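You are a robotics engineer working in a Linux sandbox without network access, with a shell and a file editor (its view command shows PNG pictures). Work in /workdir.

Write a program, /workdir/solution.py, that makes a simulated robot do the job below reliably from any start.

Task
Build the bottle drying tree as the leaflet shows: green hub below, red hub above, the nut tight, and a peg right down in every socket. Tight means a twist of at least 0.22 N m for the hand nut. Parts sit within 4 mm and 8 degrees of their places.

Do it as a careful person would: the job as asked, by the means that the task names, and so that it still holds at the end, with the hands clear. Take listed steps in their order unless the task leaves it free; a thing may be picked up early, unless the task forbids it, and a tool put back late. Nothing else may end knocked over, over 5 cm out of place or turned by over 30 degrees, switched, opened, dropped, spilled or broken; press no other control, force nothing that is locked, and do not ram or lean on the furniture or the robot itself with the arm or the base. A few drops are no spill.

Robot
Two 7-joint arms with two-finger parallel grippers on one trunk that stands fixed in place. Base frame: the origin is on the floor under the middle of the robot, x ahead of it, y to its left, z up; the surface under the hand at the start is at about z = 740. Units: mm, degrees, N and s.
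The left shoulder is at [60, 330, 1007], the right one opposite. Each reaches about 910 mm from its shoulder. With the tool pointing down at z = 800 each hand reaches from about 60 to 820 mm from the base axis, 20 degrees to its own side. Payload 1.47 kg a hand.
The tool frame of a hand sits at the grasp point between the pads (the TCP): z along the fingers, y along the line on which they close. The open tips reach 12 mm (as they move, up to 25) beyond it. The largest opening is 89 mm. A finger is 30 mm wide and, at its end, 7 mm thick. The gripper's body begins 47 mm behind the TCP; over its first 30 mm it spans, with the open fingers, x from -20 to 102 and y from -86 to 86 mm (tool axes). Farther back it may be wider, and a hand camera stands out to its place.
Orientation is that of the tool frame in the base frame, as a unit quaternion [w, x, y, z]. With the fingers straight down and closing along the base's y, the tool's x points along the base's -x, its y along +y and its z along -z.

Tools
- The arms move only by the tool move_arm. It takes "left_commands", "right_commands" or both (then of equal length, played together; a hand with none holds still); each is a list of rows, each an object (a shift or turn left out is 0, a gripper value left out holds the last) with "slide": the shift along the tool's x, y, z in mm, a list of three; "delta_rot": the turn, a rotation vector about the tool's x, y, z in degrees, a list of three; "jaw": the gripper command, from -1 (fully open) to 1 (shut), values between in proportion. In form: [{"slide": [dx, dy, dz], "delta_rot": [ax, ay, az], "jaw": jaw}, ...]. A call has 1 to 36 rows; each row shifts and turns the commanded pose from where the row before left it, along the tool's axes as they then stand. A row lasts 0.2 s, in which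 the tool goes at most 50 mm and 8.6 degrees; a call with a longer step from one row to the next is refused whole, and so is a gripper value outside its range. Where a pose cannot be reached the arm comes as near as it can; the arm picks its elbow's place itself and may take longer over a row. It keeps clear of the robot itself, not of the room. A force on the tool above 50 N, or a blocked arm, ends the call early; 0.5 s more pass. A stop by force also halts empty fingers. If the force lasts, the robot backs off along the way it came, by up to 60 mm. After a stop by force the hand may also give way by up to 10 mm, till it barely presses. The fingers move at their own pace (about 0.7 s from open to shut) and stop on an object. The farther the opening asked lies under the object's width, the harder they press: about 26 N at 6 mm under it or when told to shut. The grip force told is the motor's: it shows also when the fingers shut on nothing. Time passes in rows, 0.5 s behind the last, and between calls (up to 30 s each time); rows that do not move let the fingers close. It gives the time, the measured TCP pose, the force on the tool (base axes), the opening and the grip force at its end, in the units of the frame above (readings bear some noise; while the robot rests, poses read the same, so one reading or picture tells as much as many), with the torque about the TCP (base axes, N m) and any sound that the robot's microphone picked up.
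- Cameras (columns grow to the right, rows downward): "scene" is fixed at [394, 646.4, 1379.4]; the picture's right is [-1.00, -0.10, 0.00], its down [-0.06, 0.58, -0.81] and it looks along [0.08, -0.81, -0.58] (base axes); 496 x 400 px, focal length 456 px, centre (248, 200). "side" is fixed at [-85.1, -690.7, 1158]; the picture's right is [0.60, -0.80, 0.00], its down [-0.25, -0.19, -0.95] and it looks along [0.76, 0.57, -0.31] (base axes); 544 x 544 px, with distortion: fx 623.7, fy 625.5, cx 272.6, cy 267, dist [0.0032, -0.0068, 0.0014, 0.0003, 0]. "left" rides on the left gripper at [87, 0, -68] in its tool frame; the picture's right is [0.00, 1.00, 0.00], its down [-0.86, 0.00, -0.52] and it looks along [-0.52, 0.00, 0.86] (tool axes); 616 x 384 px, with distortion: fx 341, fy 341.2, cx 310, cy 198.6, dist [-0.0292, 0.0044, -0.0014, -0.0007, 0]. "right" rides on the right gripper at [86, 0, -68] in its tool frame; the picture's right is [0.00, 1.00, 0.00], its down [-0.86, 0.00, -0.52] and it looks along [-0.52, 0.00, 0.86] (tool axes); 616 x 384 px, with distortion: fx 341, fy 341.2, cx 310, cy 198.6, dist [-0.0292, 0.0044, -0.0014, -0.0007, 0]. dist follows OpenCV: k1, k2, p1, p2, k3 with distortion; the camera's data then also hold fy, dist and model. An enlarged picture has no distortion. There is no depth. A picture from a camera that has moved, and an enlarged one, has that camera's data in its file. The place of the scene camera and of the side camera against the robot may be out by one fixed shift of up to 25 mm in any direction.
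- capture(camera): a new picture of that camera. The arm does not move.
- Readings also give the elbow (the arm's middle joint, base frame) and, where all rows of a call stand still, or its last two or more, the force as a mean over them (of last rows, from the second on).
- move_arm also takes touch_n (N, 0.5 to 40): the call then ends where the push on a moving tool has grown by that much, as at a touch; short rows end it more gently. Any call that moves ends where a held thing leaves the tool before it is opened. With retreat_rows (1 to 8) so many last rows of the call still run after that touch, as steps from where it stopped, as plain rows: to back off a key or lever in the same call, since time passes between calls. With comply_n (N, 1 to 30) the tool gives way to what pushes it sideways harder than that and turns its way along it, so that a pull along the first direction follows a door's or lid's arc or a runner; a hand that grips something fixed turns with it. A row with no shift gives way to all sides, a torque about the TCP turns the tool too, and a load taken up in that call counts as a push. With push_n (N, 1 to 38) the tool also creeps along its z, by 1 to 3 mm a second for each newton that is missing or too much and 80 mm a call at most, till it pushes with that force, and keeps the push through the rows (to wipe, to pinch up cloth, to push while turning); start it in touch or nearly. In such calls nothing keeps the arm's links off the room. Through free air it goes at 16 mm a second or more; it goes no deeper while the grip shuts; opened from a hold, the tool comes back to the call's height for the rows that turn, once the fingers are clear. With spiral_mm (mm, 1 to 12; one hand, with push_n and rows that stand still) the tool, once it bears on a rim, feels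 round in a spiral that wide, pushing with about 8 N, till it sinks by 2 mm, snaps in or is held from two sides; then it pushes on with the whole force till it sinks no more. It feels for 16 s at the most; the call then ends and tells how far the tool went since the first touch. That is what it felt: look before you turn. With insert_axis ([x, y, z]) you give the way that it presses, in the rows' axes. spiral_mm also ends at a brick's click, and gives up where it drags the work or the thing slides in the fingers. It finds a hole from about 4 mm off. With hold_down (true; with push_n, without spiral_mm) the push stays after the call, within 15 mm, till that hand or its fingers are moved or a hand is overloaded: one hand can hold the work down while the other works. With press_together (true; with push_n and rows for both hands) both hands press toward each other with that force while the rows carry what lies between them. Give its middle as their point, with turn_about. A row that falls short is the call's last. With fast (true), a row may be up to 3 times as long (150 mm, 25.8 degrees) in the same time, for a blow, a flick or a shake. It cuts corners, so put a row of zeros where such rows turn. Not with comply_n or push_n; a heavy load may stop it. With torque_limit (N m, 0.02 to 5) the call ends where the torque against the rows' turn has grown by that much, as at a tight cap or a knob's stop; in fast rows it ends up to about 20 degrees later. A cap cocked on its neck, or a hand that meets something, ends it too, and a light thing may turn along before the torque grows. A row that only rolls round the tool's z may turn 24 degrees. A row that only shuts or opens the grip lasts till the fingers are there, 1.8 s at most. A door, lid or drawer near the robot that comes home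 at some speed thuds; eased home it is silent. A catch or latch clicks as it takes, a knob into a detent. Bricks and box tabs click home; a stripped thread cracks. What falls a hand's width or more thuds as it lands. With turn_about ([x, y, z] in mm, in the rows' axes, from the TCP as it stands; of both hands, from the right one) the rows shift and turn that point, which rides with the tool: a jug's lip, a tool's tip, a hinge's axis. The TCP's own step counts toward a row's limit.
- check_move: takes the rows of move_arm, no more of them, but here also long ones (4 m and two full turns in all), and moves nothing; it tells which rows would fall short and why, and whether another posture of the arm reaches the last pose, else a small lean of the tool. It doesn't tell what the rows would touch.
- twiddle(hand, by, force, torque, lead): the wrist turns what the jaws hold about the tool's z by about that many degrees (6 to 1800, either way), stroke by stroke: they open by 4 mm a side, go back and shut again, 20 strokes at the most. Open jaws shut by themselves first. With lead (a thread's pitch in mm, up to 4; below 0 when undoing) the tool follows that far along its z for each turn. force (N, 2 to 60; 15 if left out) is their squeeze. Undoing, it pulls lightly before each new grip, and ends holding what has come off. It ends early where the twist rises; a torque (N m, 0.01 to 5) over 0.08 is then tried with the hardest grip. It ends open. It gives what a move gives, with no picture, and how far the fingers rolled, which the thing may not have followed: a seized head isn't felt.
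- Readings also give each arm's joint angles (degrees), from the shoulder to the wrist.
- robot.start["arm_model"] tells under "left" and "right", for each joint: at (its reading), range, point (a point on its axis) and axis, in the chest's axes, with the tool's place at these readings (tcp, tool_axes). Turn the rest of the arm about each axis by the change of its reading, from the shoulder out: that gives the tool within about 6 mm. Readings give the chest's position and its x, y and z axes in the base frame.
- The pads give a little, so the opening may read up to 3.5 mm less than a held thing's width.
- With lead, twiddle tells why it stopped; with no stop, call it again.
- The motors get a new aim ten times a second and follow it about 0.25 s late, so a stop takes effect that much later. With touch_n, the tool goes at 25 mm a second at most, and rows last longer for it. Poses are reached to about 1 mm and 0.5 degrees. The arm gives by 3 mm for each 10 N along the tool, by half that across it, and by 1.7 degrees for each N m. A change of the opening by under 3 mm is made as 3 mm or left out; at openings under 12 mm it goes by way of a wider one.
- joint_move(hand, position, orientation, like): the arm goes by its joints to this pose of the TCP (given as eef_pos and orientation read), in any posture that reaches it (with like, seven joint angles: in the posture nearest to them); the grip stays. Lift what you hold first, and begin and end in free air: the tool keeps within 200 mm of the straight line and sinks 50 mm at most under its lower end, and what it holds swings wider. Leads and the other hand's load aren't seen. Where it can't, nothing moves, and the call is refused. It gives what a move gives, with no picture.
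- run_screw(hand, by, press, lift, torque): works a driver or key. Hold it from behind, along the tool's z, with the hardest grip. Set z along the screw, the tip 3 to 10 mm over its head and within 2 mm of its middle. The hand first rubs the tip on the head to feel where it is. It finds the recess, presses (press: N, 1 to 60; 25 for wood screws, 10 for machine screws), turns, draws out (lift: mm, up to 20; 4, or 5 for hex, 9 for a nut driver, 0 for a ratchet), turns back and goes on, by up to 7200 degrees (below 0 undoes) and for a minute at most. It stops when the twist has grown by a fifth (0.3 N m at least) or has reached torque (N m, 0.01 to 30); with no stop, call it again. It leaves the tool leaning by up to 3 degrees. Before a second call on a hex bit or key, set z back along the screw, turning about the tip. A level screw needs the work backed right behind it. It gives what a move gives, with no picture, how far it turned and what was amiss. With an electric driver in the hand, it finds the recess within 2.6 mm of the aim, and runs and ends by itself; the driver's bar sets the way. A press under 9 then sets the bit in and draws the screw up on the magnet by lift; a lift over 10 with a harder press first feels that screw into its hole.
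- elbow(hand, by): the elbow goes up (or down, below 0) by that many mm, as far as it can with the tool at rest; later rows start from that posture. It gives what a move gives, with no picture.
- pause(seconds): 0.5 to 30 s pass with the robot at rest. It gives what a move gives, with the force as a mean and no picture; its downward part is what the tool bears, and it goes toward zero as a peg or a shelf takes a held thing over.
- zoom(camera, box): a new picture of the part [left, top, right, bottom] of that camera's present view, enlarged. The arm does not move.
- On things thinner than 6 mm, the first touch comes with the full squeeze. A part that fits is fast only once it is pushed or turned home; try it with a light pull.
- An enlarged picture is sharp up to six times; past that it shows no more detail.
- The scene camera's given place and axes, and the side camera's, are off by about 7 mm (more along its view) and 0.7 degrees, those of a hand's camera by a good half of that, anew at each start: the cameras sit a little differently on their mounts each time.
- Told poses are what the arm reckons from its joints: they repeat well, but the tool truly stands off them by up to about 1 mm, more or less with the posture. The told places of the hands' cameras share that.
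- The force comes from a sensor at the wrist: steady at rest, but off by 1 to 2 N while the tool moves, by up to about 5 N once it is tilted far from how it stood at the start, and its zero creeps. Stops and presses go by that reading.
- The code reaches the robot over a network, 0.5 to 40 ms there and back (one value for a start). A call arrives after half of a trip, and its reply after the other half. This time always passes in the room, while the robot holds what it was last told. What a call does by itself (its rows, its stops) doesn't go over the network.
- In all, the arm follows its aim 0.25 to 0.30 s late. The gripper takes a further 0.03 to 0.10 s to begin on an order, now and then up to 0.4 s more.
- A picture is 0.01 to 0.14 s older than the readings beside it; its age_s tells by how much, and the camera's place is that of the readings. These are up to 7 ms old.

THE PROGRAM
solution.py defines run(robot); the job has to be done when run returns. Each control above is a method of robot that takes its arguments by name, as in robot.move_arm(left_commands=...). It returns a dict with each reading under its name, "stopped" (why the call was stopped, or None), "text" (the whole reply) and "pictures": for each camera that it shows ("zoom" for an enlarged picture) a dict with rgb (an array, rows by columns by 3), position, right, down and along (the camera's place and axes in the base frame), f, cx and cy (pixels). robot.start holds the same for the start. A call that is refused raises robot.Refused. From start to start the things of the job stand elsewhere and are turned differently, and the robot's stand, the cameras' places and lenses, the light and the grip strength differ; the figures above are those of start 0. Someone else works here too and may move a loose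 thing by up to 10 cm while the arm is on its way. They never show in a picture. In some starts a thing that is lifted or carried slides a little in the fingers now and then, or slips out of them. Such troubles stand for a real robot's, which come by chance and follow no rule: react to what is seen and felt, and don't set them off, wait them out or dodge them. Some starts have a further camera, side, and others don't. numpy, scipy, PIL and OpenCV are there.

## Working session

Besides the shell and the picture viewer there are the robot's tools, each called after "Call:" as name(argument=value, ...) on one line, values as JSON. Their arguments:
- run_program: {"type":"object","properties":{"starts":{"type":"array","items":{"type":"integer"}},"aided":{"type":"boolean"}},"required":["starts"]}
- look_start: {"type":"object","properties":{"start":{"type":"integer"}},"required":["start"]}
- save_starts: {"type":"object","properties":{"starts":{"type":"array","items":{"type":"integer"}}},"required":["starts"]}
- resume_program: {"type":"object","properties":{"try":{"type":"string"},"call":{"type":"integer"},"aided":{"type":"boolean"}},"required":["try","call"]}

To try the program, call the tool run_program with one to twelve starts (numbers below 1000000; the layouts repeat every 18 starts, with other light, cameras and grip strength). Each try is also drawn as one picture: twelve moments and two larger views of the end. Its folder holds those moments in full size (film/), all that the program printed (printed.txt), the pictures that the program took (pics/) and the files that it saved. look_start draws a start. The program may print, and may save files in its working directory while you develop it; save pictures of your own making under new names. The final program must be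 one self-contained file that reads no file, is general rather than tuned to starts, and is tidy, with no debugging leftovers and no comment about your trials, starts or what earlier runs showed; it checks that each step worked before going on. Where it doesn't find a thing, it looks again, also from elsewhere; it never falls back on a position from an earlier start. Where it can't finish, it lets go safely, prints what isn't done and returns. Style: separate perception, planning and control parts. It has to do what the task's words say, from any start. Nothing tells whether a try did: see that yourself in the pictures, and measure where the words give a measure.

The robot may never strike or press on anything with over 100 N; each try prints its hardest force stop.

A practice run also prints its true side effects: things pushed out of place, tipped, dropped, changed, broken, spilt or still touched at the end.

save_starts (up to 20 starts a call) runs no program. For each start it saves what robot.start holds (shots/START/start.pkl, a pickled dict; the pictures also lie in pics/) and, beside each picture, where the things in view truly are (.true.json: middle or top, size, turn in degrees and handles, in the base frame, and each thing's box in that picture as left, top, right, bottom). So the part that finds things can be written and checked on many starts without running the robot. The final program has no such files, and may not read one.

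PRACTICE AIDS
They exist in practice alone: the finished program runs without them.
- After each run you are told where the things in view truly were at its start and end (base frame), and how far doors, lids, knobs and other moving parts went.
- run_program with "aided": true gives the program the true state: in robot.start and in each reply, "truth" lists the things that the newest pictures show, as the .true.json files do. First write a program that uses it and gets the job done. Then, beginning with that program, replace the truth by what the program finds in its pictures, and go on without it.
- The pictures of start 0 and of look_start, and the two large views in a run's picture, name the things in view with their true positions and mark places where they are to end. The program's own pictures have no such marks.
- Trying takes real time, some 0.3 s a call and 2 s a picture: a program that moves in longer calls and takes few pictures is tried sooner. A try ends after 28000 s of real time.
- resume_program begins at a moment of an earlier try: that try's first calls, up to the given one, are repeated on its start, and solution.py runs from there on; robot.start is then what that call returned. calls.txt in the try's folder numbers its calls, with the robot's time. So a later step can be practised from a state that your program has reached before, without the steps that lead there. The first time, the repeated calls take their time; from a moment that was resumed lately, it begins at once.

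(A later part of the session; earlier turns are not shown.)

View /tmp/m_scene.png

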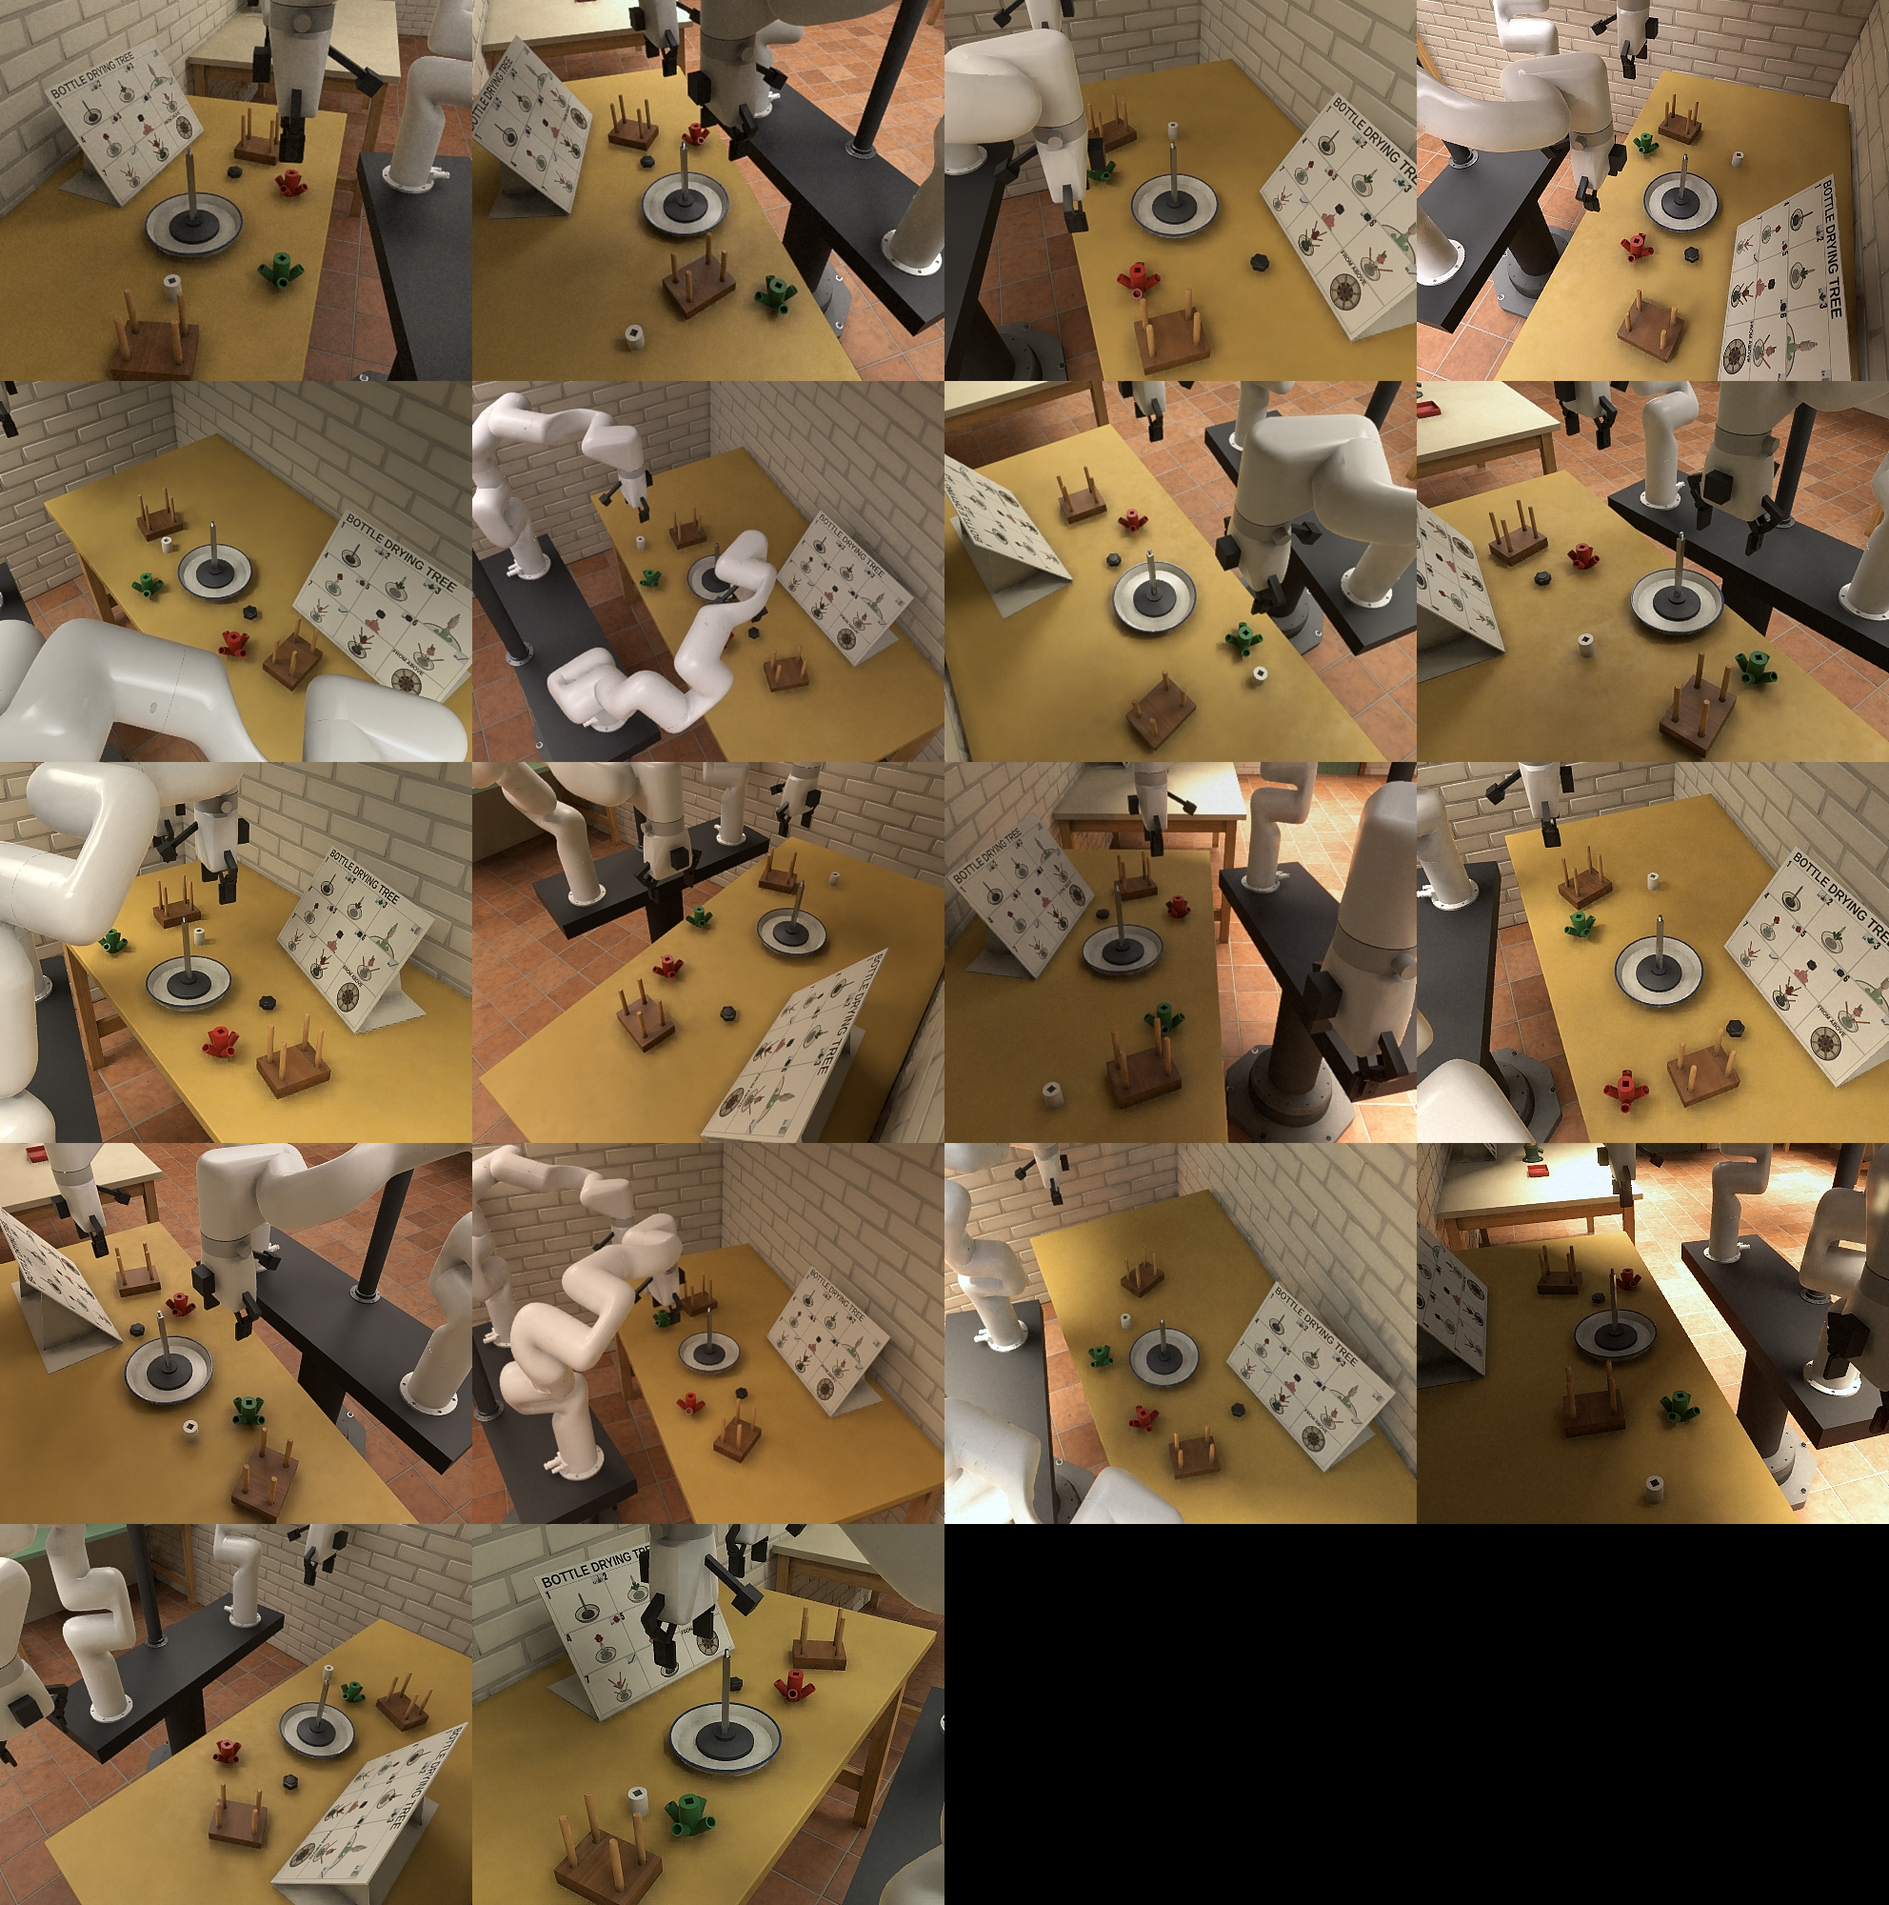

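```bash
cd /workdir; cat > solution.py <<'E'
import numpy as np
from PIL import Image
def run(robot):
    def z(name,cam,box):
        r=robot.zoom(camera=cam,box=box)
        p=r['pictures']['zoom']
        print(name,p['rgb'].shape,{k:v for k,v in p.items() if k!='rgb'})
        Image.fromarray(p['rgb']).save(name+'.png')
    z('leaf','side',[300,140,544,420])
    z('leaf_a','side',[340,160,460,280])
    z('leaf_b','side',[424,160,544,280])
    z('leaf_c','side',[310,260,430,380])
    z('leaf_d','side',[424,270,544,410])
    z('red','side',[135,360,235,460])
    z('green','side',[0,290,100,390])
    z('nut','side',[260,350,340,430])
    z('post','side',[130,190,290,370])
    z('green_top','left',[215,30,325,140])
    z('red_top','right',[350,0,450,80])
    z('sp_top','left',[290,200,350,260])
    z('nut_top','right',[305,125,365,185])
    z('post_top','right',[520,220,616,330])
    z('blk_top','right',[160,30,300,200])
E
```

```text
(no output)
```

Call:
run_program(starts=[0], aided=true)

```text
start 0: the program ran to its end; ended at 3 s after 15 calls; force stops 0; side effects: none; picture: runs/002_start0/film.png
truly, at the start (base frame, mm): drip dish middle [566.0, -75.0, 844.0], turned 75.0 degrees; green hub middle [377.0, 53.0, 770.0], turned -39.0 degrees; red hub middle [359.0, -238.0, 770.0], turned 151.0 degrees; spacer middle [571.0, 110.0, 760.0], turned -149.0 degrees; drying peg middle [527.0, 261.0, 805.0], turned -88.0 degrees; drying peg middle [606.0, 264.0, 805.0], turned -88.0 degrees; drying peg middle [528.0, 211.0, 805.0], turned -88.0 degrees; drying peg middle [608.0, 214.0, 805.0], turned -88.0 degrees; drying peg middle [412.0, -383.0, 805.0], turned -105.0 degrees; drying peg middle [490.0, -404.0, 805.0], turned -105.0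 degrees; drying peg middle [399.0, -432.0, 805.0], turned -105.0 degrees; drying peg middle [477.0, -452.0, 805.0], turned -105.0 degrees; hand nut middle [502.0, -300.0, 751.0], turned 19.0 degrees; peg block middle [444.0, -418.0, 755.0], turned -105.0 degrees; peg block middle [567.0, 238.0, 755.0], turned -88.0 degrees; leaflet middle [778.0, -366.0, 873.0], turned -108.0 degrees
truly, at the end (base frame, mm): drip dish middle [566.0, -75.0, 844.0], turned 75.0 degrees; green hub middle [377.0, 53.0, 770.0], turned -39.0 degrees; red hub middle [359.0, -238.0, 770.0], turned 151.0 degrees; spacer middle [571.0, 110.0, 760.0], turned -149.0 degrees; drying peg middle [527.0, 261.0, 805.0], turned -88.0 degrees; drying peg middle [606.0, 264.0, 805.0], turned -88.0 degrees; drying peg middle [528.0, 211.0, 805.0], turned -88.0 degrees; drying peg middle [608.0, 214.0, 805.0], turned -88.0 degrees; drying peg middle [412.0, -383.0, 805.0], turned -105.0 degrees; drying peg middle [490.0, -404.0, 805.0], turned -105.0 degrees; drying peg middle [399.0, -432.0, 805.0], turned -105.0 degrees; drying peg middle [477.0, -452.0, 805.0], turned -105.0 degrees; hand nut middle [502.0, -300.0, 751.0], turned 19.0 degrees; peg block middle [444.0, -418.0, 755.0], turned -105.0 degrees; peg block middle [567.0, 238.0, 755.0], turned -88.0 degrees; leaflet middle [778.0, -366.0, 873.0], turned -108.0 degrees
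.8006,  0.    ]), 'down': array([-0.2501, -0.1872, -0.9499]), 'along': array([ 0.7605,  0.5692, -0.3124]), 'f': 3394.6, 'cx': 748.5, 'cy': -503.0, 'age_s': 0.034}
green (544, 544, 3) {'position': array([ -85.1, -690.7, 1158. ]), 'right': array([ 0.5992, -0.8006,  0.    ]), 'down': array([-0.2501, -0.1872, -0.9499]), 'along': array([ 0.7605,  0.5692, -0.3124]), 'f': 3391.8, 'cx': 1482.1, 'cy': -122.7, 'age_s': 0.02}
nut (544, 544, 3) {'position': array([ -85.1, -690.7, 1158. ]), 'right': array([ 0.5992, -0.8006,  0.    ]), 'down': array([-0.2501, -0.1872, -0.9499]), 'along': array([ 0.7605,  0.5692, -0.3124]), 'f': 4244.9, 'cx': 85.6, 'cy': -561.9, 'age_s': 0.029}
post (544, 544, 3) {'position': array([ -85.1, -690.7, 1158. ]), 'right': array([ 0.5992, -0.8006,  0.    ]), 'down': array([-0.2501, -0.1872, -0.9499]), 'along': array([ 0.7605,  0.5692, -0.3124]), 'f': 1890.5, 'cx': 461.7, 'cy': 232.8, 'age_s': 0.025}
green_top (385, 616, 3) {'position': array([ 292.6,   95.8, 1142.6]), 'right': array([-1.e-04,  1.e+00, -6.e-04]), 'down': array([8.564e-01, 4.000e-04, 5.163e-01]), 'along': array([ 5.163e-01, -5.000e-04, -8.564e-01]), 'f': 1182.5, 'cx': 447.3, 'cy': 588.1, 'age_s': 0.033}
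red_top (385, 616, 3) {'position': array([ 335. , -327.1, 1140.6]), 'right': array([ 7.0e-04,  1.0e+00, -2.9e-03]), 'down': array([0.8554, 0.0009, 0.518 ]), 'along': array([ 0.518 , -0.0029, -0.8554]), 'f': 1602.2, 'cx': -119.9, 'cy': 943.4, 'age_s': 0.046}
sp_top (385, 616, 3) {'position': array([ 292.6,   95.8, 1142.6]), 'right': array([-1.e-04,  1.e+00, -6.e-04]), 'down': array([8.564e-01, 5.000e-04, 5.163e-01]), 'along': array([ 5.163e-01, -5.000e-04, -8.564e-01]), 'f': 2183.9, 'cx': 243.7, 'cy': -8.8, 'age_s': 0.048}
nut_top (385, 616, 3) {'position': array([ 335. , -327.1, 1140.6]), 'right': array([ 7.0e-04,  1.0e+00, -2.9e-03]), 'down': array([0.8554, 0.0009, 0.518 ]), 'along': array([ 0.518 , -0.0029, -0.8554]), 'f': 2183.9, 'cx': 147.6, 'cy': 471.8, 'age_s': 0.038}
post_top (385, 616, 3) {'position': array([ 335. , -327.1, 1140.6]), 'right': array([ 7.0e-04,  1.0e+00, -2.9e-03]), 'down': array([0.8554, 0.0009, 0.518 ]), 'along': array([ 0.518 , -0.0029, -0.8554]), 'f': 1155.1, 'cx': -493.1, 'cy': -74.1, 'age_s': 0.031}
blk_top (385, 616, 3) {'position': array([ 335. , -327.1, 1140.6]), 'right': array([ 7.0e-04,  1.0e+00, -2.9e-03]), 'down': array([0.8554, 0.0009, 0.518 ]), 'along': array([ 0.518 , -0.0029, -0.8554]), 'f': 765.3, 'cx': 489.0, 'cy': 381.5, 'age_s': 0.034}
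```

```bash
cd /workdir; ls -R runs | head -80; ls; cd runs/002_start0; python3 -c "
from PIL import Image
import glob
def mont(names,out,c):
    ims=[Image.open(n+'.png') for n in names]
    w,h=max(i.size[0] for i in ims),max(i.size[1] for i in ims)
    M=Image.new('RGB',(w*c,h*((len(ims)+c-1)//c)))
    for i,m in enumerate(ims): M.paste(m,((i%c)*w,(i//c)*h))
    M.save(out)
mont(['leaf','leaf_a','leaf_b','leaf_c','leaf_d'],'/tmp/a.png',3)
mont(['red','green','nut','post'],'/tmp/b.png',2)
mont(['green_top','red_top','sp_top','nut_top','post_top','blk_top'],'/tmp/c.png',2)
"
```

```text
runs:
002_start0

runs/002_start0:
blk_top.png
calls.txt
film
film.png
green.png
green_top.png
leaf.png
leaf_a.png
leaf_b.png
leaf_c.png
leaf_d.png
nut.png
nut_top.png
pics
post.png
post_top.png
printed.txt
red.png
red_top.png
solution.py
sp_top.png

runs/002_start0/film:
00_0s.png
01_0s.png
02_0s.png
03_0s.png
04_0s.png
05_0s.png
06_3s.png
07_3s.png
08_3s.png
09_3s.png
10_3s.png
11_3s.png

runs/002_start0/pics:
000_left.json
000_left.png
000_right.json
000_right.png
000_scene.json
000_scene.png
000_side.json
000_side.png
001_zoom.json
001_zoom.png
002_zoom.json
002_zoom.png
003_zoom.json
003_zoom.png
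004_zoom.json
004_zoom.png
005_zoom.json
005_zoom.png
006_zoom.json
006_zoom.png
007_zoom.json
007_zoom.png
008_zoom.json
008_zoom.png
009_zoom.json
009_zoom.png
010_zoom.json
010_zoom.png
011_zoom.json
011_zoom.png
012_zoom.json
012_zoom.png
013_zoom.json
013_zoom.png
014_zoom.json
014_zoom.png
015_zoom.json
015_zoom.png
pics
runs
shots
solution.py
start0
```

View /tmp/a.png

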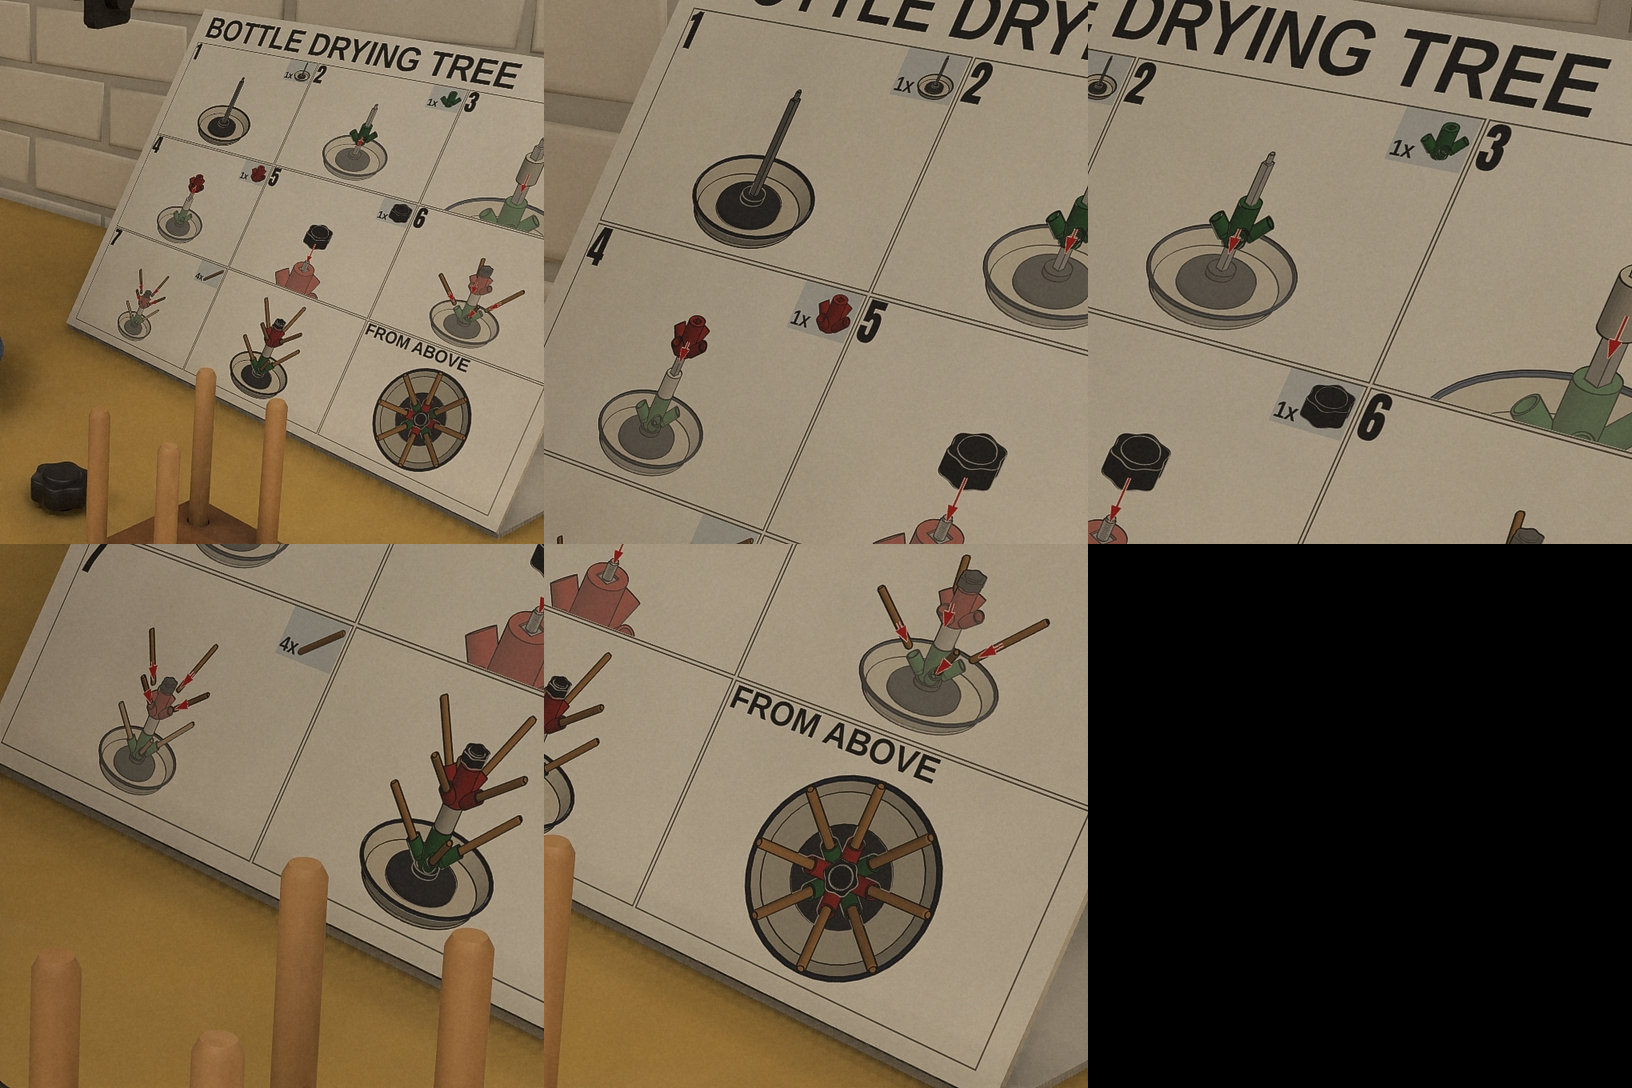

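View /tmp/b.png

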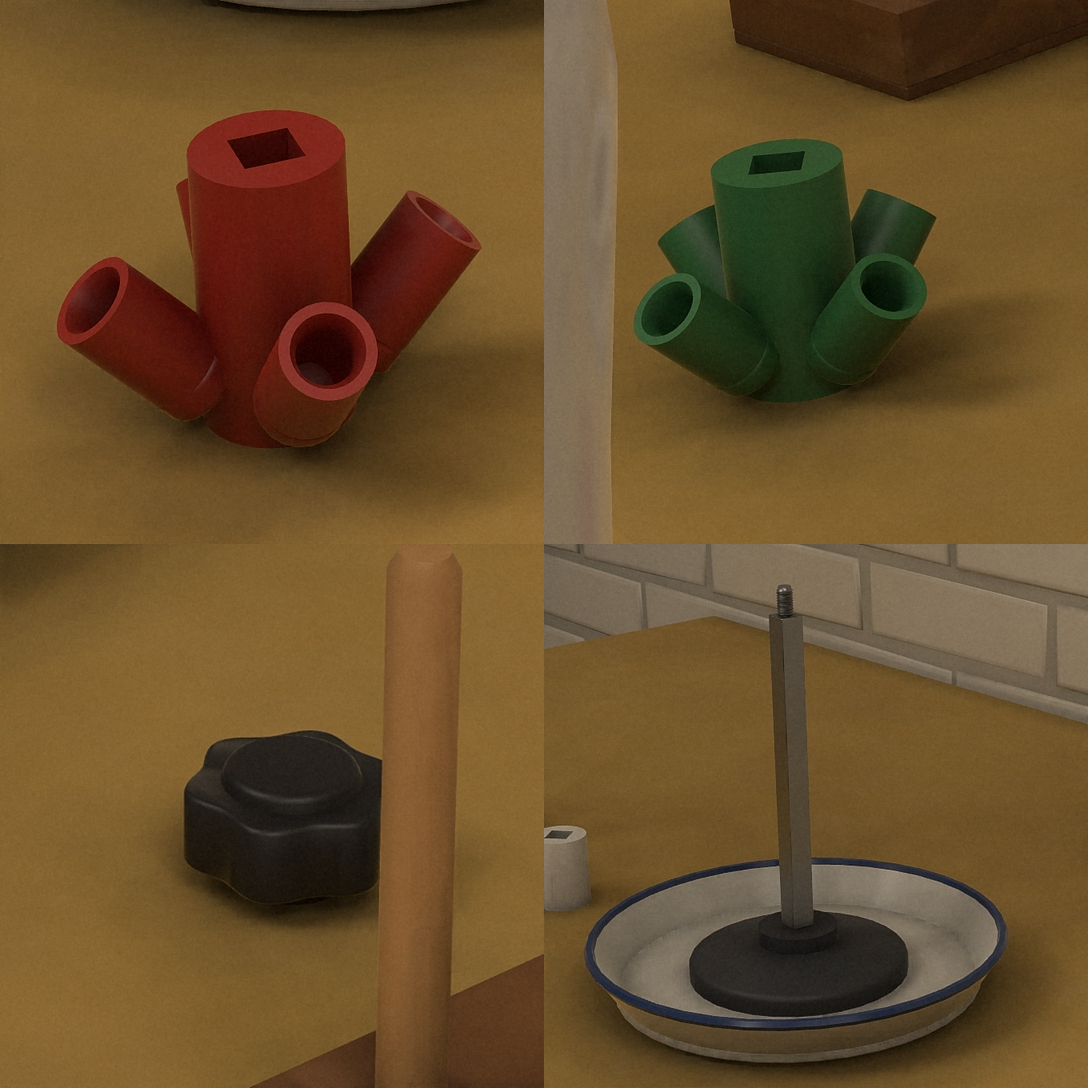

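View /tmp/c.png

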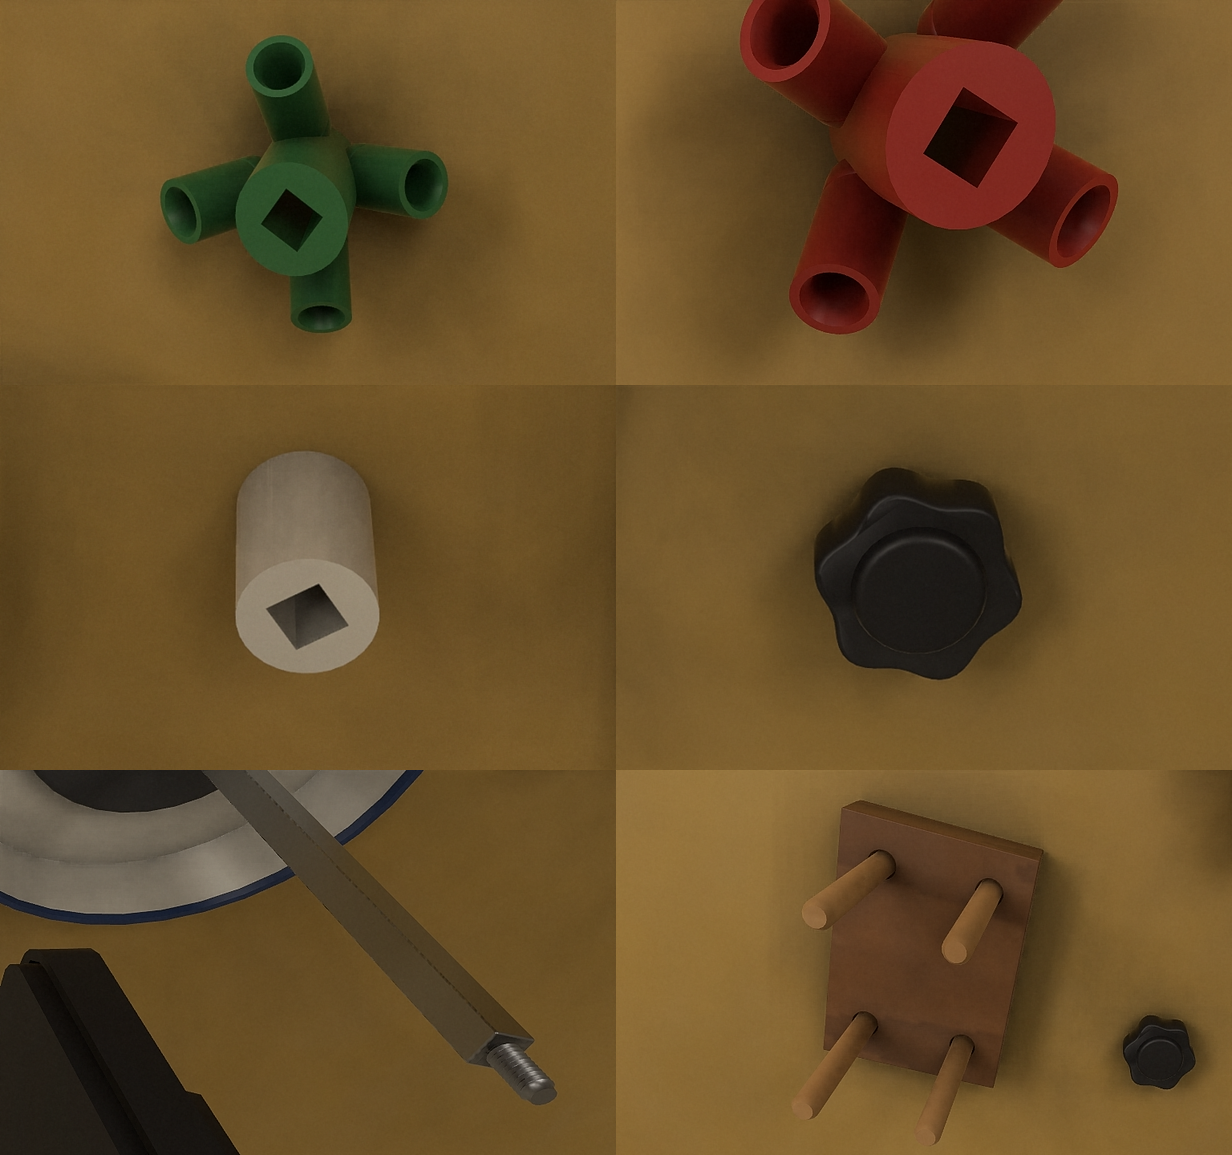

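```bash
cd /workdir; cat > /tmp/m.py <<'E'
import pickle,numpy as np
from scipy.spatial.transform import Rotation as Ro
np.set_printoptions(precision=3,suppress=True,linewidth=200)
for i in range(18):
    s=pickle.load(open(f'shots/{i}/start.pkl','rb'))
    for h in ['left','right']:
        q=s[h+'_orientation'];R=Ro.from_quat(q[1:]+q[:1]).as_matrix();p=np.array(s[h+'_eef_pos'])
        c=s['pictures'][h]
        print(i,h,R.T@(c['position']-p),R.T@c['along'],R.T@c['right'],c['f'],c.get('fy'),c['cx'],c['cy'],c['rgb'].shape,c.get('dist'),c.get('model'),q,s[h+'_joint angles'][6])
    print('    ',[(k,s['pictures'][k]['rgb'].shape,s['pictures'][k]['f'],s['pictures'][k].get('model')) for k in ['scene','side']])
E
python3 /tmp/m.py
cat > solution.py <<'E'
import numpy as np, time
def run(robot):
    print([a for a in dir(robot) if not a.startswith('_')])
    t=time.time()
    r=robot.move_arm(left_commands=[{'slide':[0,0,20]}]*2)
    print(time.time()-t); print(r['text']); print(r.keys(), r['pictures'].keys())
    print(r.get('truth'))
    t=time.time()
    r=robot.move_arm(left_commands=[{'slide':[20,0,0],'delta_rot':[0,8,0]}])
    print(time.time()-t); print(r['text'])
    for i in range(4):
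        r=robot.move_arm(left_commands=[{'slide':[0,0,0]}])
        print(r['time_s'],r['left_eef_pos'],r['left_orientation'])
    t=time.time()
    r=robot.check_move(left_commands=[{'slide':[0,0,0],'delta_rot':[0,0,170]},{'slide':[0,0,0],'delta_rot':[0,0,170]}])
    print(time.time()-t); print(r)
    r=robot.check_move(left_commands=[{'slide':[0,0,0],'delta_rot':[0,0,-170]},{'slide':[-900,0,0]}])
    print(r)
    t=time.time()
    r=robot.capture(camera='left')
    print(time.time()-t); print({k:v for k,v in r.items() if k not in('pictures','truth')})
    t=time.time()
    r=robot.zoom(camera='left',box=[200,100,400,225])
    print(time.time()-t); print({k:v for k,v in r.items() if k not in('pictures','truth')})
    r=robot.move_arm(left_commands=[{'jaw':1}])
    print(r['text'])
    for j in [0.5,0,-0.5,-1]:
        r=robot.move_arm(left_commands=[{'jaw':j}]);print(j,r['left_opening'],r['left_finger_force'])
    r=robot.pause(seconds=0.5);print(r['text'])
    import os,sys; print(os.getcwd(), sys.version, os.listdir('.'))
E
```

```text
0 left [ 87.236   0.311 -68.225] [-0.518 -0.003  0.855] [-0.002  1.     0.003] 341.0 341.2 310.0 198.6 (384, 616, 3) [-0.029  0.004 -0.001 -0.001  0.   ] radial [-0.001, -0.001, 1.0, 0.001] -141.0
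0 right [ 86.064   1.164 -68.075] [-0.516 -0.001  0.856] [-0.     1.     0.001] 341.0 341.2 310.0 198.6 (384, 616, 3) [-0.029  0.004 -0.001 -0.001  0.   ] radial [0.001, 0.0, 1.0, -0.001] -152.6
     [('scene', (400, 496, 3), 455.8, None), ('side', (544, 544, 3), 623.7, 'radial')]
1 left [ 86.9   0.3 -68.5] [-0.517 -0.     0.856] [0. 1. 0.] 341.0 341.2 310.0 198.6 (384, 616, 3) [-0.029  0.004 -0.001 -0.001  0.   ] radial [0.0, 0.0, 1.0, 0.0] -149.9
1 right [ 85.8   1.1 -68. ] [-0.517  0.     0.856] [ 0.  1. -0.] 341.0 341.2 310.0 198.6 (384, 616, 3) [-0.029  0.004 -0.001 -0.001  0.   ] radial [0.0, 0.0, 1.0, 0.0] -145.9
     [('scene', (400, 496, 3), 412.1, None), ('side', (544, 544, 3), 526.9, 'radial')]
2 left [ 87.2   0.4 -68. ] [-0.516 -0.     0.856] [-0.  1.  0.] 341.0 341.2 310.0 198.6 (384, 616, 3) [-0.029  0.004 -0.001 -0.001  0.   ] radial [0.0, 0.0, 1.0, 0.0] -142.7
2 right [ 86.1   1.4 -68.3] [-0.516 -0.001  0.856] [-0.001  1.     0.   ] 341.0 341.2 310.0 198.6 (384, 616, 3) [-0.029  0.004 -0.001 -0.001  0.   ] radial [0.0, 0.0, 1.0, 0.0] -146.9
     [('scene', (400, 496, 3), 443.1, None), ('side', (544, 544, 3), 692.2, 'radial')]
3 left [ 86.6     0.336 -68.099] [-0.516 -0.     0.856] [0. 1. 0.] 341.0 341.2 310.0 198.6 (384, 616, 3) [-0.029  0.004 -0.001 -0.001  0.   ] radial [0.0, 0.0, 1.0, 0.001] -143.1
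3 right [ 86.2   1.1 -67.9] [-0.517  0.002  0.856] [ 0.001  1.    -0.001] 341.0 341.2 310.0 198.6 (384, 616, 3) [-0.029  0.004 -0.001 -0.001  0.   ] radial [0.0, 0.0, 1.0, 0.0] -137.1
     [('scene', (400, 496, 3), 370.9, None), ('side', (544, 544, 3), 695.0, 'radial')]
4 left [ 86.7     0.237 -68.3  ] [-0.516 -0.     0.857] [0. 1. 0.] 341.0 341.2 310.0 198.6 (384, 616, 3) [-0.029  0.004 -0.001 -0.001  0.   ] radial [0.0, -0.001, 1.0, -0.001] 132.4
4 right [ 86.361   1.509 -68.07 ] [-0.516 -0.001  0.857] [-0.001  1.     0.001] 341.0 341.2 310.0 198.6 (384, 616, 3) [-0.029  0.004 -0.001 -0.001  0.   ] radial [0.001, -0.001, 1.0, 0.001] 138.7
     [('scene', (400, 496, 3), 484.4, None), ('side', (544, 544, 3), 530.4, 'radial')]
5 left [ 87.2     0.337 -68.399] [-0.517 -0.     0.856] [-0.001  1.     0.   ] 341.0 341.2 310.0 198.6 (384, 616, 3) [-0.029  0.004 -0.001 -0.001  0.   ] radial [0.0, 0.0, 1.0, 0.001] -140.0
5 right [ 86.2   1.  -68.1] [-0.517  0.     0.856] [-0.001  1.    -0.   ] 341.0 341.2 310.0 198.6 (384, 616, 3) [-0.029  0.004 -0.001 -0.001  0.   ] radial [0.0, 0.0, 1.0, 0.0] -145.5
     [('scene', (400, 496, 3), 549.5, None), ('side', (544, 544, 3), 578.5, 'radial')]
6 left [ 86.899   0.474 -68.2  ] [-0.516 -0.001  0.857] [-0.001  1.     0.001] 341.0 341.2 310.0 198.6 (384, 616, 3) [-0.029  0.004 -0.001 -0.001  0.   ] radial [0.0, -0.001, 1.0, 0.0] -151.3
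6 right [ 85.898   1.072 -68.2  ] [-0.515 -0.002  0.857] [-0.001  1.     0.002] 341.0 341.2 310.0 198.6 (384, 616, 3) [-0.029  0.004 -0.001 -0.001  0.   ] radial [0.0, -0.001, 1.0, 0.0] -150.7
     [('scene', (400, 496, 3), 413.4, None), ('side', (544, 544, 3), 672.4, 'radial')]
7 left [ 86.9   0.2 -68.2] [-0.516  0.001  0.856] [-0.001  1.    -0.001] 341.0 341.2 310.0 198.6 (384, 616, 3) [-0.029  0.004 -0.001 -0.001  0.   ] radial [0.0, 0.0, 1.0, 0.0] -150.5
7 right [ 85.9   1.  -68. ] [-0.517 -0.     0.856] [-0.001  1.    -0.001] 341.0 341.2 310.0 198.6 (384, 616, 3) [-0.029  0.004 -0.001 -0.001  0.   ] radial [0.0, 0.0, 1.0, 0.0] -133.0
     [('scene', (400, 496, 3), 450.6, None), ('side', (544, 544, 3), 612.8, 'radial')]
8 left [ 86.964   0.264 -68.075] [-0.517 -0.     0.856] [0. 1. 0.] 341.0 341.2 310.0 198.6 (384, 616, 3) [-0.029  0.004 -0.001 -0.001  0.   ] radial [0.001, 0.0, 1.0, -0.001] 160.2
8 right [ 86.    1.3 -68. ] [-0.517 -0.001  0.856] [-0.     1.     0.001] 341.0 341.2 310.0 198.6 (384, 616, 3) [-0.029  0.004 -0.001 -0.001  0.   ] radial [0.0, 0.0, 1.0, 0.0] -138.1
     [('scene', (400, 496, 3), 549.5, None), ('side', (544, 544, 3), 577.3, 'radial')]
9 left [ 87.299   0.475 -68.1  ] [-0.517 -0.     0.856] [0.    1.    0.001] 341.0 341.2 310.0 198.6 (384, 616, 3) [-0.029  0.004 -0.001 -0.001  0.   ] radial [0.0, -0.001, 1.0, 0.0] -160.6
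9 right [ 86.2   1.5 -68.2] [-0.517  0.     0.856] [0.001 1.    0.001] 341.0 341.2 310.0 198.6 (384, 616, 3) [-0.029  0.004 -0.001 -0.001  0.   ] radial [0.0, 0.0, 1.0, 0.0] -146.0
     [('scene', (400, 496, 3), 364.2, None), ('side', (544, 544, 3), 665.2, 'radial')]
10 left [ 87.072   0.374 -68.052] [-0.518 -0.001  0.855] [-0.001  1.     0.   ] 341.0 341.2 310.0 198.6 (384, 616, 3) [-0.029  0.004 -0.001 -0.001  0.   ] radial [-0.002, -0.001, 1.0, 0.0] 137.5
10 right [ 86.136   1.4   -68.028] [-0.517 -0.002  0.856] [-0.002  1.     0.001] 341.0 341.2 310.0 198.6 (384, 616, 3) [-0.029  0.004 -0.001 -0.001  0.   ] radial [-0.001, 0.0, 1.0, 0.0] -149.0
     [('scene', (400, 496, 3), 465.9, None), ('side', (544, 544, 3), 734.1, 'radial')]
11 left [ 86.4     0.434 -67.199] [-0.517 -0.     0.856] [-0.001  1.     0.   ] 341.0 341.2 310.0 198.6 (384, 616, 3) [-0.029  0.004 -0.001 -0.001  0.   ] radial [0.0, 0.0, 1.0, 0.001] -141.3
11 right [ 86.2   1.3 -68.1] [-0.517  0.001  0.856] [-0.     1.    -0.001] 341.0 341.2 310.0 198.6 (384, 616, 3) [-0.029  0.004 -0.001 -0.001  0.   ] radial [0.0, 0.0, 1.0, 0.0] 135.5
     [('scene', (400, 496, 3), 493.3, None), ('side', (544, 544, 3), 671.0, 'radial')]
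12 left [ 86.9   0.5 -68.3] [-0.517 -0.001  0.856] [0.    1.    0.001] 341.0 341.2 310.0 198.6 (384, 616, 3) [-0.029  0.004 -0.001 -0.001  0.   ] radial [0.0, 0.0, 1.0, 0.0] -148.3
12 right [ 86.164   1.3   -68.172] [-0.516 -0.001  0.856] [-0.     1.     0.001] 341.0 341.2 310.0 198.6 (384, 616, 3) [-0.029  0.004 -0.001 -0.001  0.   ] radial [0.001, 0.0, 1.0, 0.0] -150.4
     [('scene', (400, 496, 3), 423.9, None), ('side', (544, 544, 3), 734.1, 'radial')]
13 left [ 87.2   0.5 -68.1] [-0.518 -0.002  0.855] [-0.002  1.     0.001] 341.0 341.2 310.0 198.6 (384, 616, 3) [-0.029  0.004 -0.001 -0.001  0.   ] radial [0.0, 0.0, 1.0, 0.0] -149.8
13 right [ 86.236   1.3   -67.828] [-0.518 -0.002  0.855] [-0.001  1.     0.002] 341.0 341.2 310.0 198.6 (384, 616, 3) [-0.029  0.004 -0.001 -0.001  0.   ] radial [-0.001, 0.0, 1.0, 0.0] -145.5
     [('scene', (400, 496, 3), 549.5, None), ('side', (544, 544, 3), 563.2, 'radial')]
14 left [ 87.    0.2 -68.4] [-0.517 -0.001  0.856] [-0.002  1.    -0.   ] 341.0 341.2 310.0 198.6 (384, 616, 3) [-0.029  0.004 -0.001 -0.001  0.   ] radial [0.0, 0.0, 1.0, 0.0] 120.1
14 right [ 85.9   1.2 -68.2] [-0.517 -0.     0.856] [-0.002  1.    -0.001] 341.0 341.2 310.0 198.6 (384, 616, 3) [-0.029  0.004 -0.001 -0.001  0.   ] radial [0.0, 0.0, 1.0, 0.0] 142.9
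     [('scene', (400, 496, 3), 549.5, None), ('side', (544, 544, 3), 734.1, 'radial')]
15 left [ 87.164   0.138 -68.175] [-0.518  0.001  0.855] [-0.     1.    -0.001] 341.0 341.2 310.0 198.6 (384, 616, 3) [-0.029  0.004 -0.001 -0.001  0.   ] radial [0.001, -0.001, 1.0, -0.001] 129.2
15 right [ 86.403   1.427 -68.   ] [-0.518  0.     0.855] [0.001 1.    0.   ] 341.0 341.2 310.0 198.6 (384, 616, 3) [-0.029  0.004 -0.001 -0.001  0.   ] radial [0.0, 0.001, 1.0, 0.0] -146.8
     [('scene', (400, 496, 3), 472.7, None), ('side', (544, 544, 3), 658.6, 'radial')]
16 left [ 87.1   0.  -68.3] [-0.518  0.     0.855] [ 0.  1. -0.] 341.0 341.2 310.0 198.6 (384, 616, 3) [-0.029  0.004 -0.001 -0.001  0.   ] radial [0.0, 0.0, 1.0, 0.0] -143.9
16 right [ 86.1   1.3 -68.4] [-0.518 -0.     0.856] [0. 1. 0.] 341.0 341.2 310.0 198.6 (384, 616, 3) [-0.029  0.004 -0.001 -0.001  0.   ] radial [0.0, 0.0, 1.0, 0.0] 135.0
     [('scene', (400, 496, 3), 395.6, None), ('side', (544, 544, 3), 593.5, 'radial')]
17 left [ 87.101   0.326 -68.3  ] [-0.518 -0.     0.856] [0.002 1.    0.002] 341.0 341.2 310.0 198.6 (384, 616, 3) [-0.029  0.004 -0.001 -0.001  0.   ] radial [0.0, 0.001, 1.0, 0.0] -149.0
17 right [ 86.103   1.228 -68.2  ] [-0.518  0.001  0.856] [0.002 1.    0.   ] 341.0 341.2 310.0 198.6 (384, 616, 3) [-0.029  0.004 -0.001 -0.001  0.   ] radial [0.0, 0.001, 1.0, 0.0] -148.3
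     [('scene', (400, 496, 3), 541.5, None), ('side', (544, 544, 3), 734.1, 'radial')]
```

Call:
run_program(starts=[0], aided=true)

```text
start 0: the program ran to its end; ended at 11 s after 16 calls; force stops 0; side effects: none; picture: runs/003_start0/film.png
truly, at the start (base frame, mm): drip dish middle [566.0, -75.0, 844.0], turned 75.0 degrees; green hub middle [377.0, 53.0, 770.0], turned -39.0 degrees; red hub middle [359.0, -238.0, 770.0], turned 151.0 degrees; spacer middle [571.0, 110.0, 760.0], turned -149.0 degrees; drying peg middle [527.0, 261.0, 805.0], turned -88.0 degrees; drying peg middle [606.0, 264.0, 805.0], turned -88.0 degrees; drying peg middle [528.0, 211.0, 805.0], turned -88.0 degrees; drying peg middle [608.0, 214.0, 805.0], turned -88.0 degrees; drying peg middle [412.0, -383.0, 805.0], turned -105.0 degrees; drying peg middle [490.0, -404.0, 805.0], turned -105.0 degrees; drying peg middle [399.0, -432.0, 805.0], turned -105.0 degrees; drying peg middle [477.0, -452.0, 805.0], turned -105.0 degrees; hand nut middle [502.0, -300.0, 751.0], turned 19.0 degrees; peg block middle [444.0, -418.0, 755.0], turned -105.0 degrees; peg block middle [567.0, 238.0, 755.0], turned -88.0 degrees; leaflet middle [778.0, -366.0, 873.0], turned -108.0 degrees
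truly, at the end (base frame, mm): drip dish middle [566.0, -75.0, 844.0], turned 75.0 degrees; green hub middle [377.0, 53.0, 770.0], turned -39.0 degrees; red hub middle [359.0, -238.0, 770.0], turned 151.0 degrees; spacer middle [571.0, 110.0, 760.0], turned -149.0 degrees; drying peg middle [527.0, 261.0, 805.0], turned -88.0 degrees; drying peg middle [606.0, 264.0, 805.0], turned -88.0 degrees; drying peg middle [528.0, 211.0, 805.0], turned -88.0 degrees; drying peg middle [608.0, 214.0, 805.0], turned -88.0 degrees; drying peg middle [412.0, -383.0, 805.0], turned -105.0 degrees; drying peg middle [490.0, -404.0, 805.0], turned -105.0 degrees; drying peg middle [399.0, -432.0, 805.0], turned -105.0 degrees; drying peg middle [477.0, -452.0, 805.0], turned -105.0 degrees; hand nut middle [502.0, -300.0, 751.0], turned 19.0 degrees; peg block middle [444.0, -418.0, 755.0], turned -105.0 degrees; peg block middle [567.0, 238.0, 755.0], turned -88.0 degrees; leaflet middle [778.0, -366.0, 873.0], turned -108.0 degrees
, 'foot_top_z': [740.0, 763.0]}, {'name': 'peg block', 'centre': [444.0, -418.0, 755.0], 'size': [90.0, 120.0, 30.0], 'yaw': -105.0, 'tilt': 0, 'foot_top_z': [740.0, 770.0]}, {'name': 'peg block', 'centre': [567.0, 238.0, 755.0], 'size': [90.0, 120.0, 30.0], 'yaw': -88.0, 'tilt': 0, 'foot_top_z': [740.0, 770.0]}, {'name': 'leaflet', 'centre': [778.0, -366.0, 873.0], 'size': [420.0, 193.0, 265.0], 'yaw': -108.0, 'tilt': 0, 'foot_top_z': [740.0, 1005.0]}], 'pictures': {}}
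0.4591078758239746
{'stopped': None, 'text': 'taken', 'taken': ''}
0.3097553253173828
{'stopped': None, 'text': '3.07 times; it has an f, cx and cy of its own', '3.07 times; it has an f, cx and cy of its own': ''}
time_s: 6.1
left_eef_pos: [359.8, 96.0, 1034.2]
left_orientation: [-0.07, -0.001, 0.998, 0.001]
left_contact_force: [0.2, -0.2, 0.6]
left_mean force: [0.28, -0.26, 0.55]
left_moment: [0.04, 0.01, 0.0]
left_opening: 0.0
left_finger_force: 20.0
left_joint angles: [48.4, -14.0, -11.7, 119.2, 1.9, 80.9, -143.1]
left_elbow: [53.9, 353.1, 1304.1]
right_eef_pos: [421.3, -328.3, 1072.7]
right_orientation: [0.001, 0.0, 1.0, -0.001]
right_contact_force: [0.0, -0.4, -0.5]
right_mean force: [-0.1, -0.32, -0.54]
right_moment: [0.06, 0.0, 0.0]
right_opening: 88.8
right_finger_force: 0.0
right_joint angles: [66.4, -39.2, -46.8, 120.3, -27.5, 88.9, -152.6]
right_elbow: [31.9, -489.7, 1257.0]
left joints allow a turn about the tool's z of: [30.0, -320.0]
chest position: [0.1, -0.1, 1006.8]
chest axes: [[1.0, 0.0, 0.0], [0.0, 1.0, 0.0], [0.0, 0.0, 1.0]]
0.5 22.1 0.1
0 44.0 0.1
-0.5 66.9 0.1
-1 88.8 0.1
time_s: 11.3
left_eef_pos: [359.8, 96.0, 1034.2]
left_orientation: [-0.07, -0.001, 0.998, 0.001]
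left_contact_force: [0.2, -0.3, 0.6]
left_mean force: [0.22, -0.25, 0.55]
left_moment: [0.04, 0.02, 0.0]
left_opening: 88.8
left_finger_force: 0.1
left_joint angles: [48.4, -14.0, -11.7, 119.2, 1.9, 80.9, -143.1]
left_elbow: [53.9, 353.1, 1304.1]
right_eef_pos: [421.3, -328.3, 1072.7]
right_orientation: [0.001, 0.0, 1.0, -0.001]
right_contact_force: [-0.1, -0.3, -0.4]
right_mean force: [-0.1, -0.34, -0.45]
right_moment: [0.05, -0.02, 0.0]
right_opening: 88.8
right_finger_force: 0.1
right_joint angles: [66.4, -39.2, -46.8, 120.3, -27.5, 88.9, -152.6]
right_elbow: [31.9, -489.7, 1257.0]
chest position: [0.1, -0.1, 1006.8]
chest axes: [[1.0, 0.0, 0.0], [0.0, 1.0, 0.0], [0.0, 0.0, 1.0]]
/workdir/runs/003_start0 3.13.15 (main, Aug  5 2026, 12:25:43) [GCC 15.3.0] ['.link', 'solution.py', 'printed.txt', 'pics']
```

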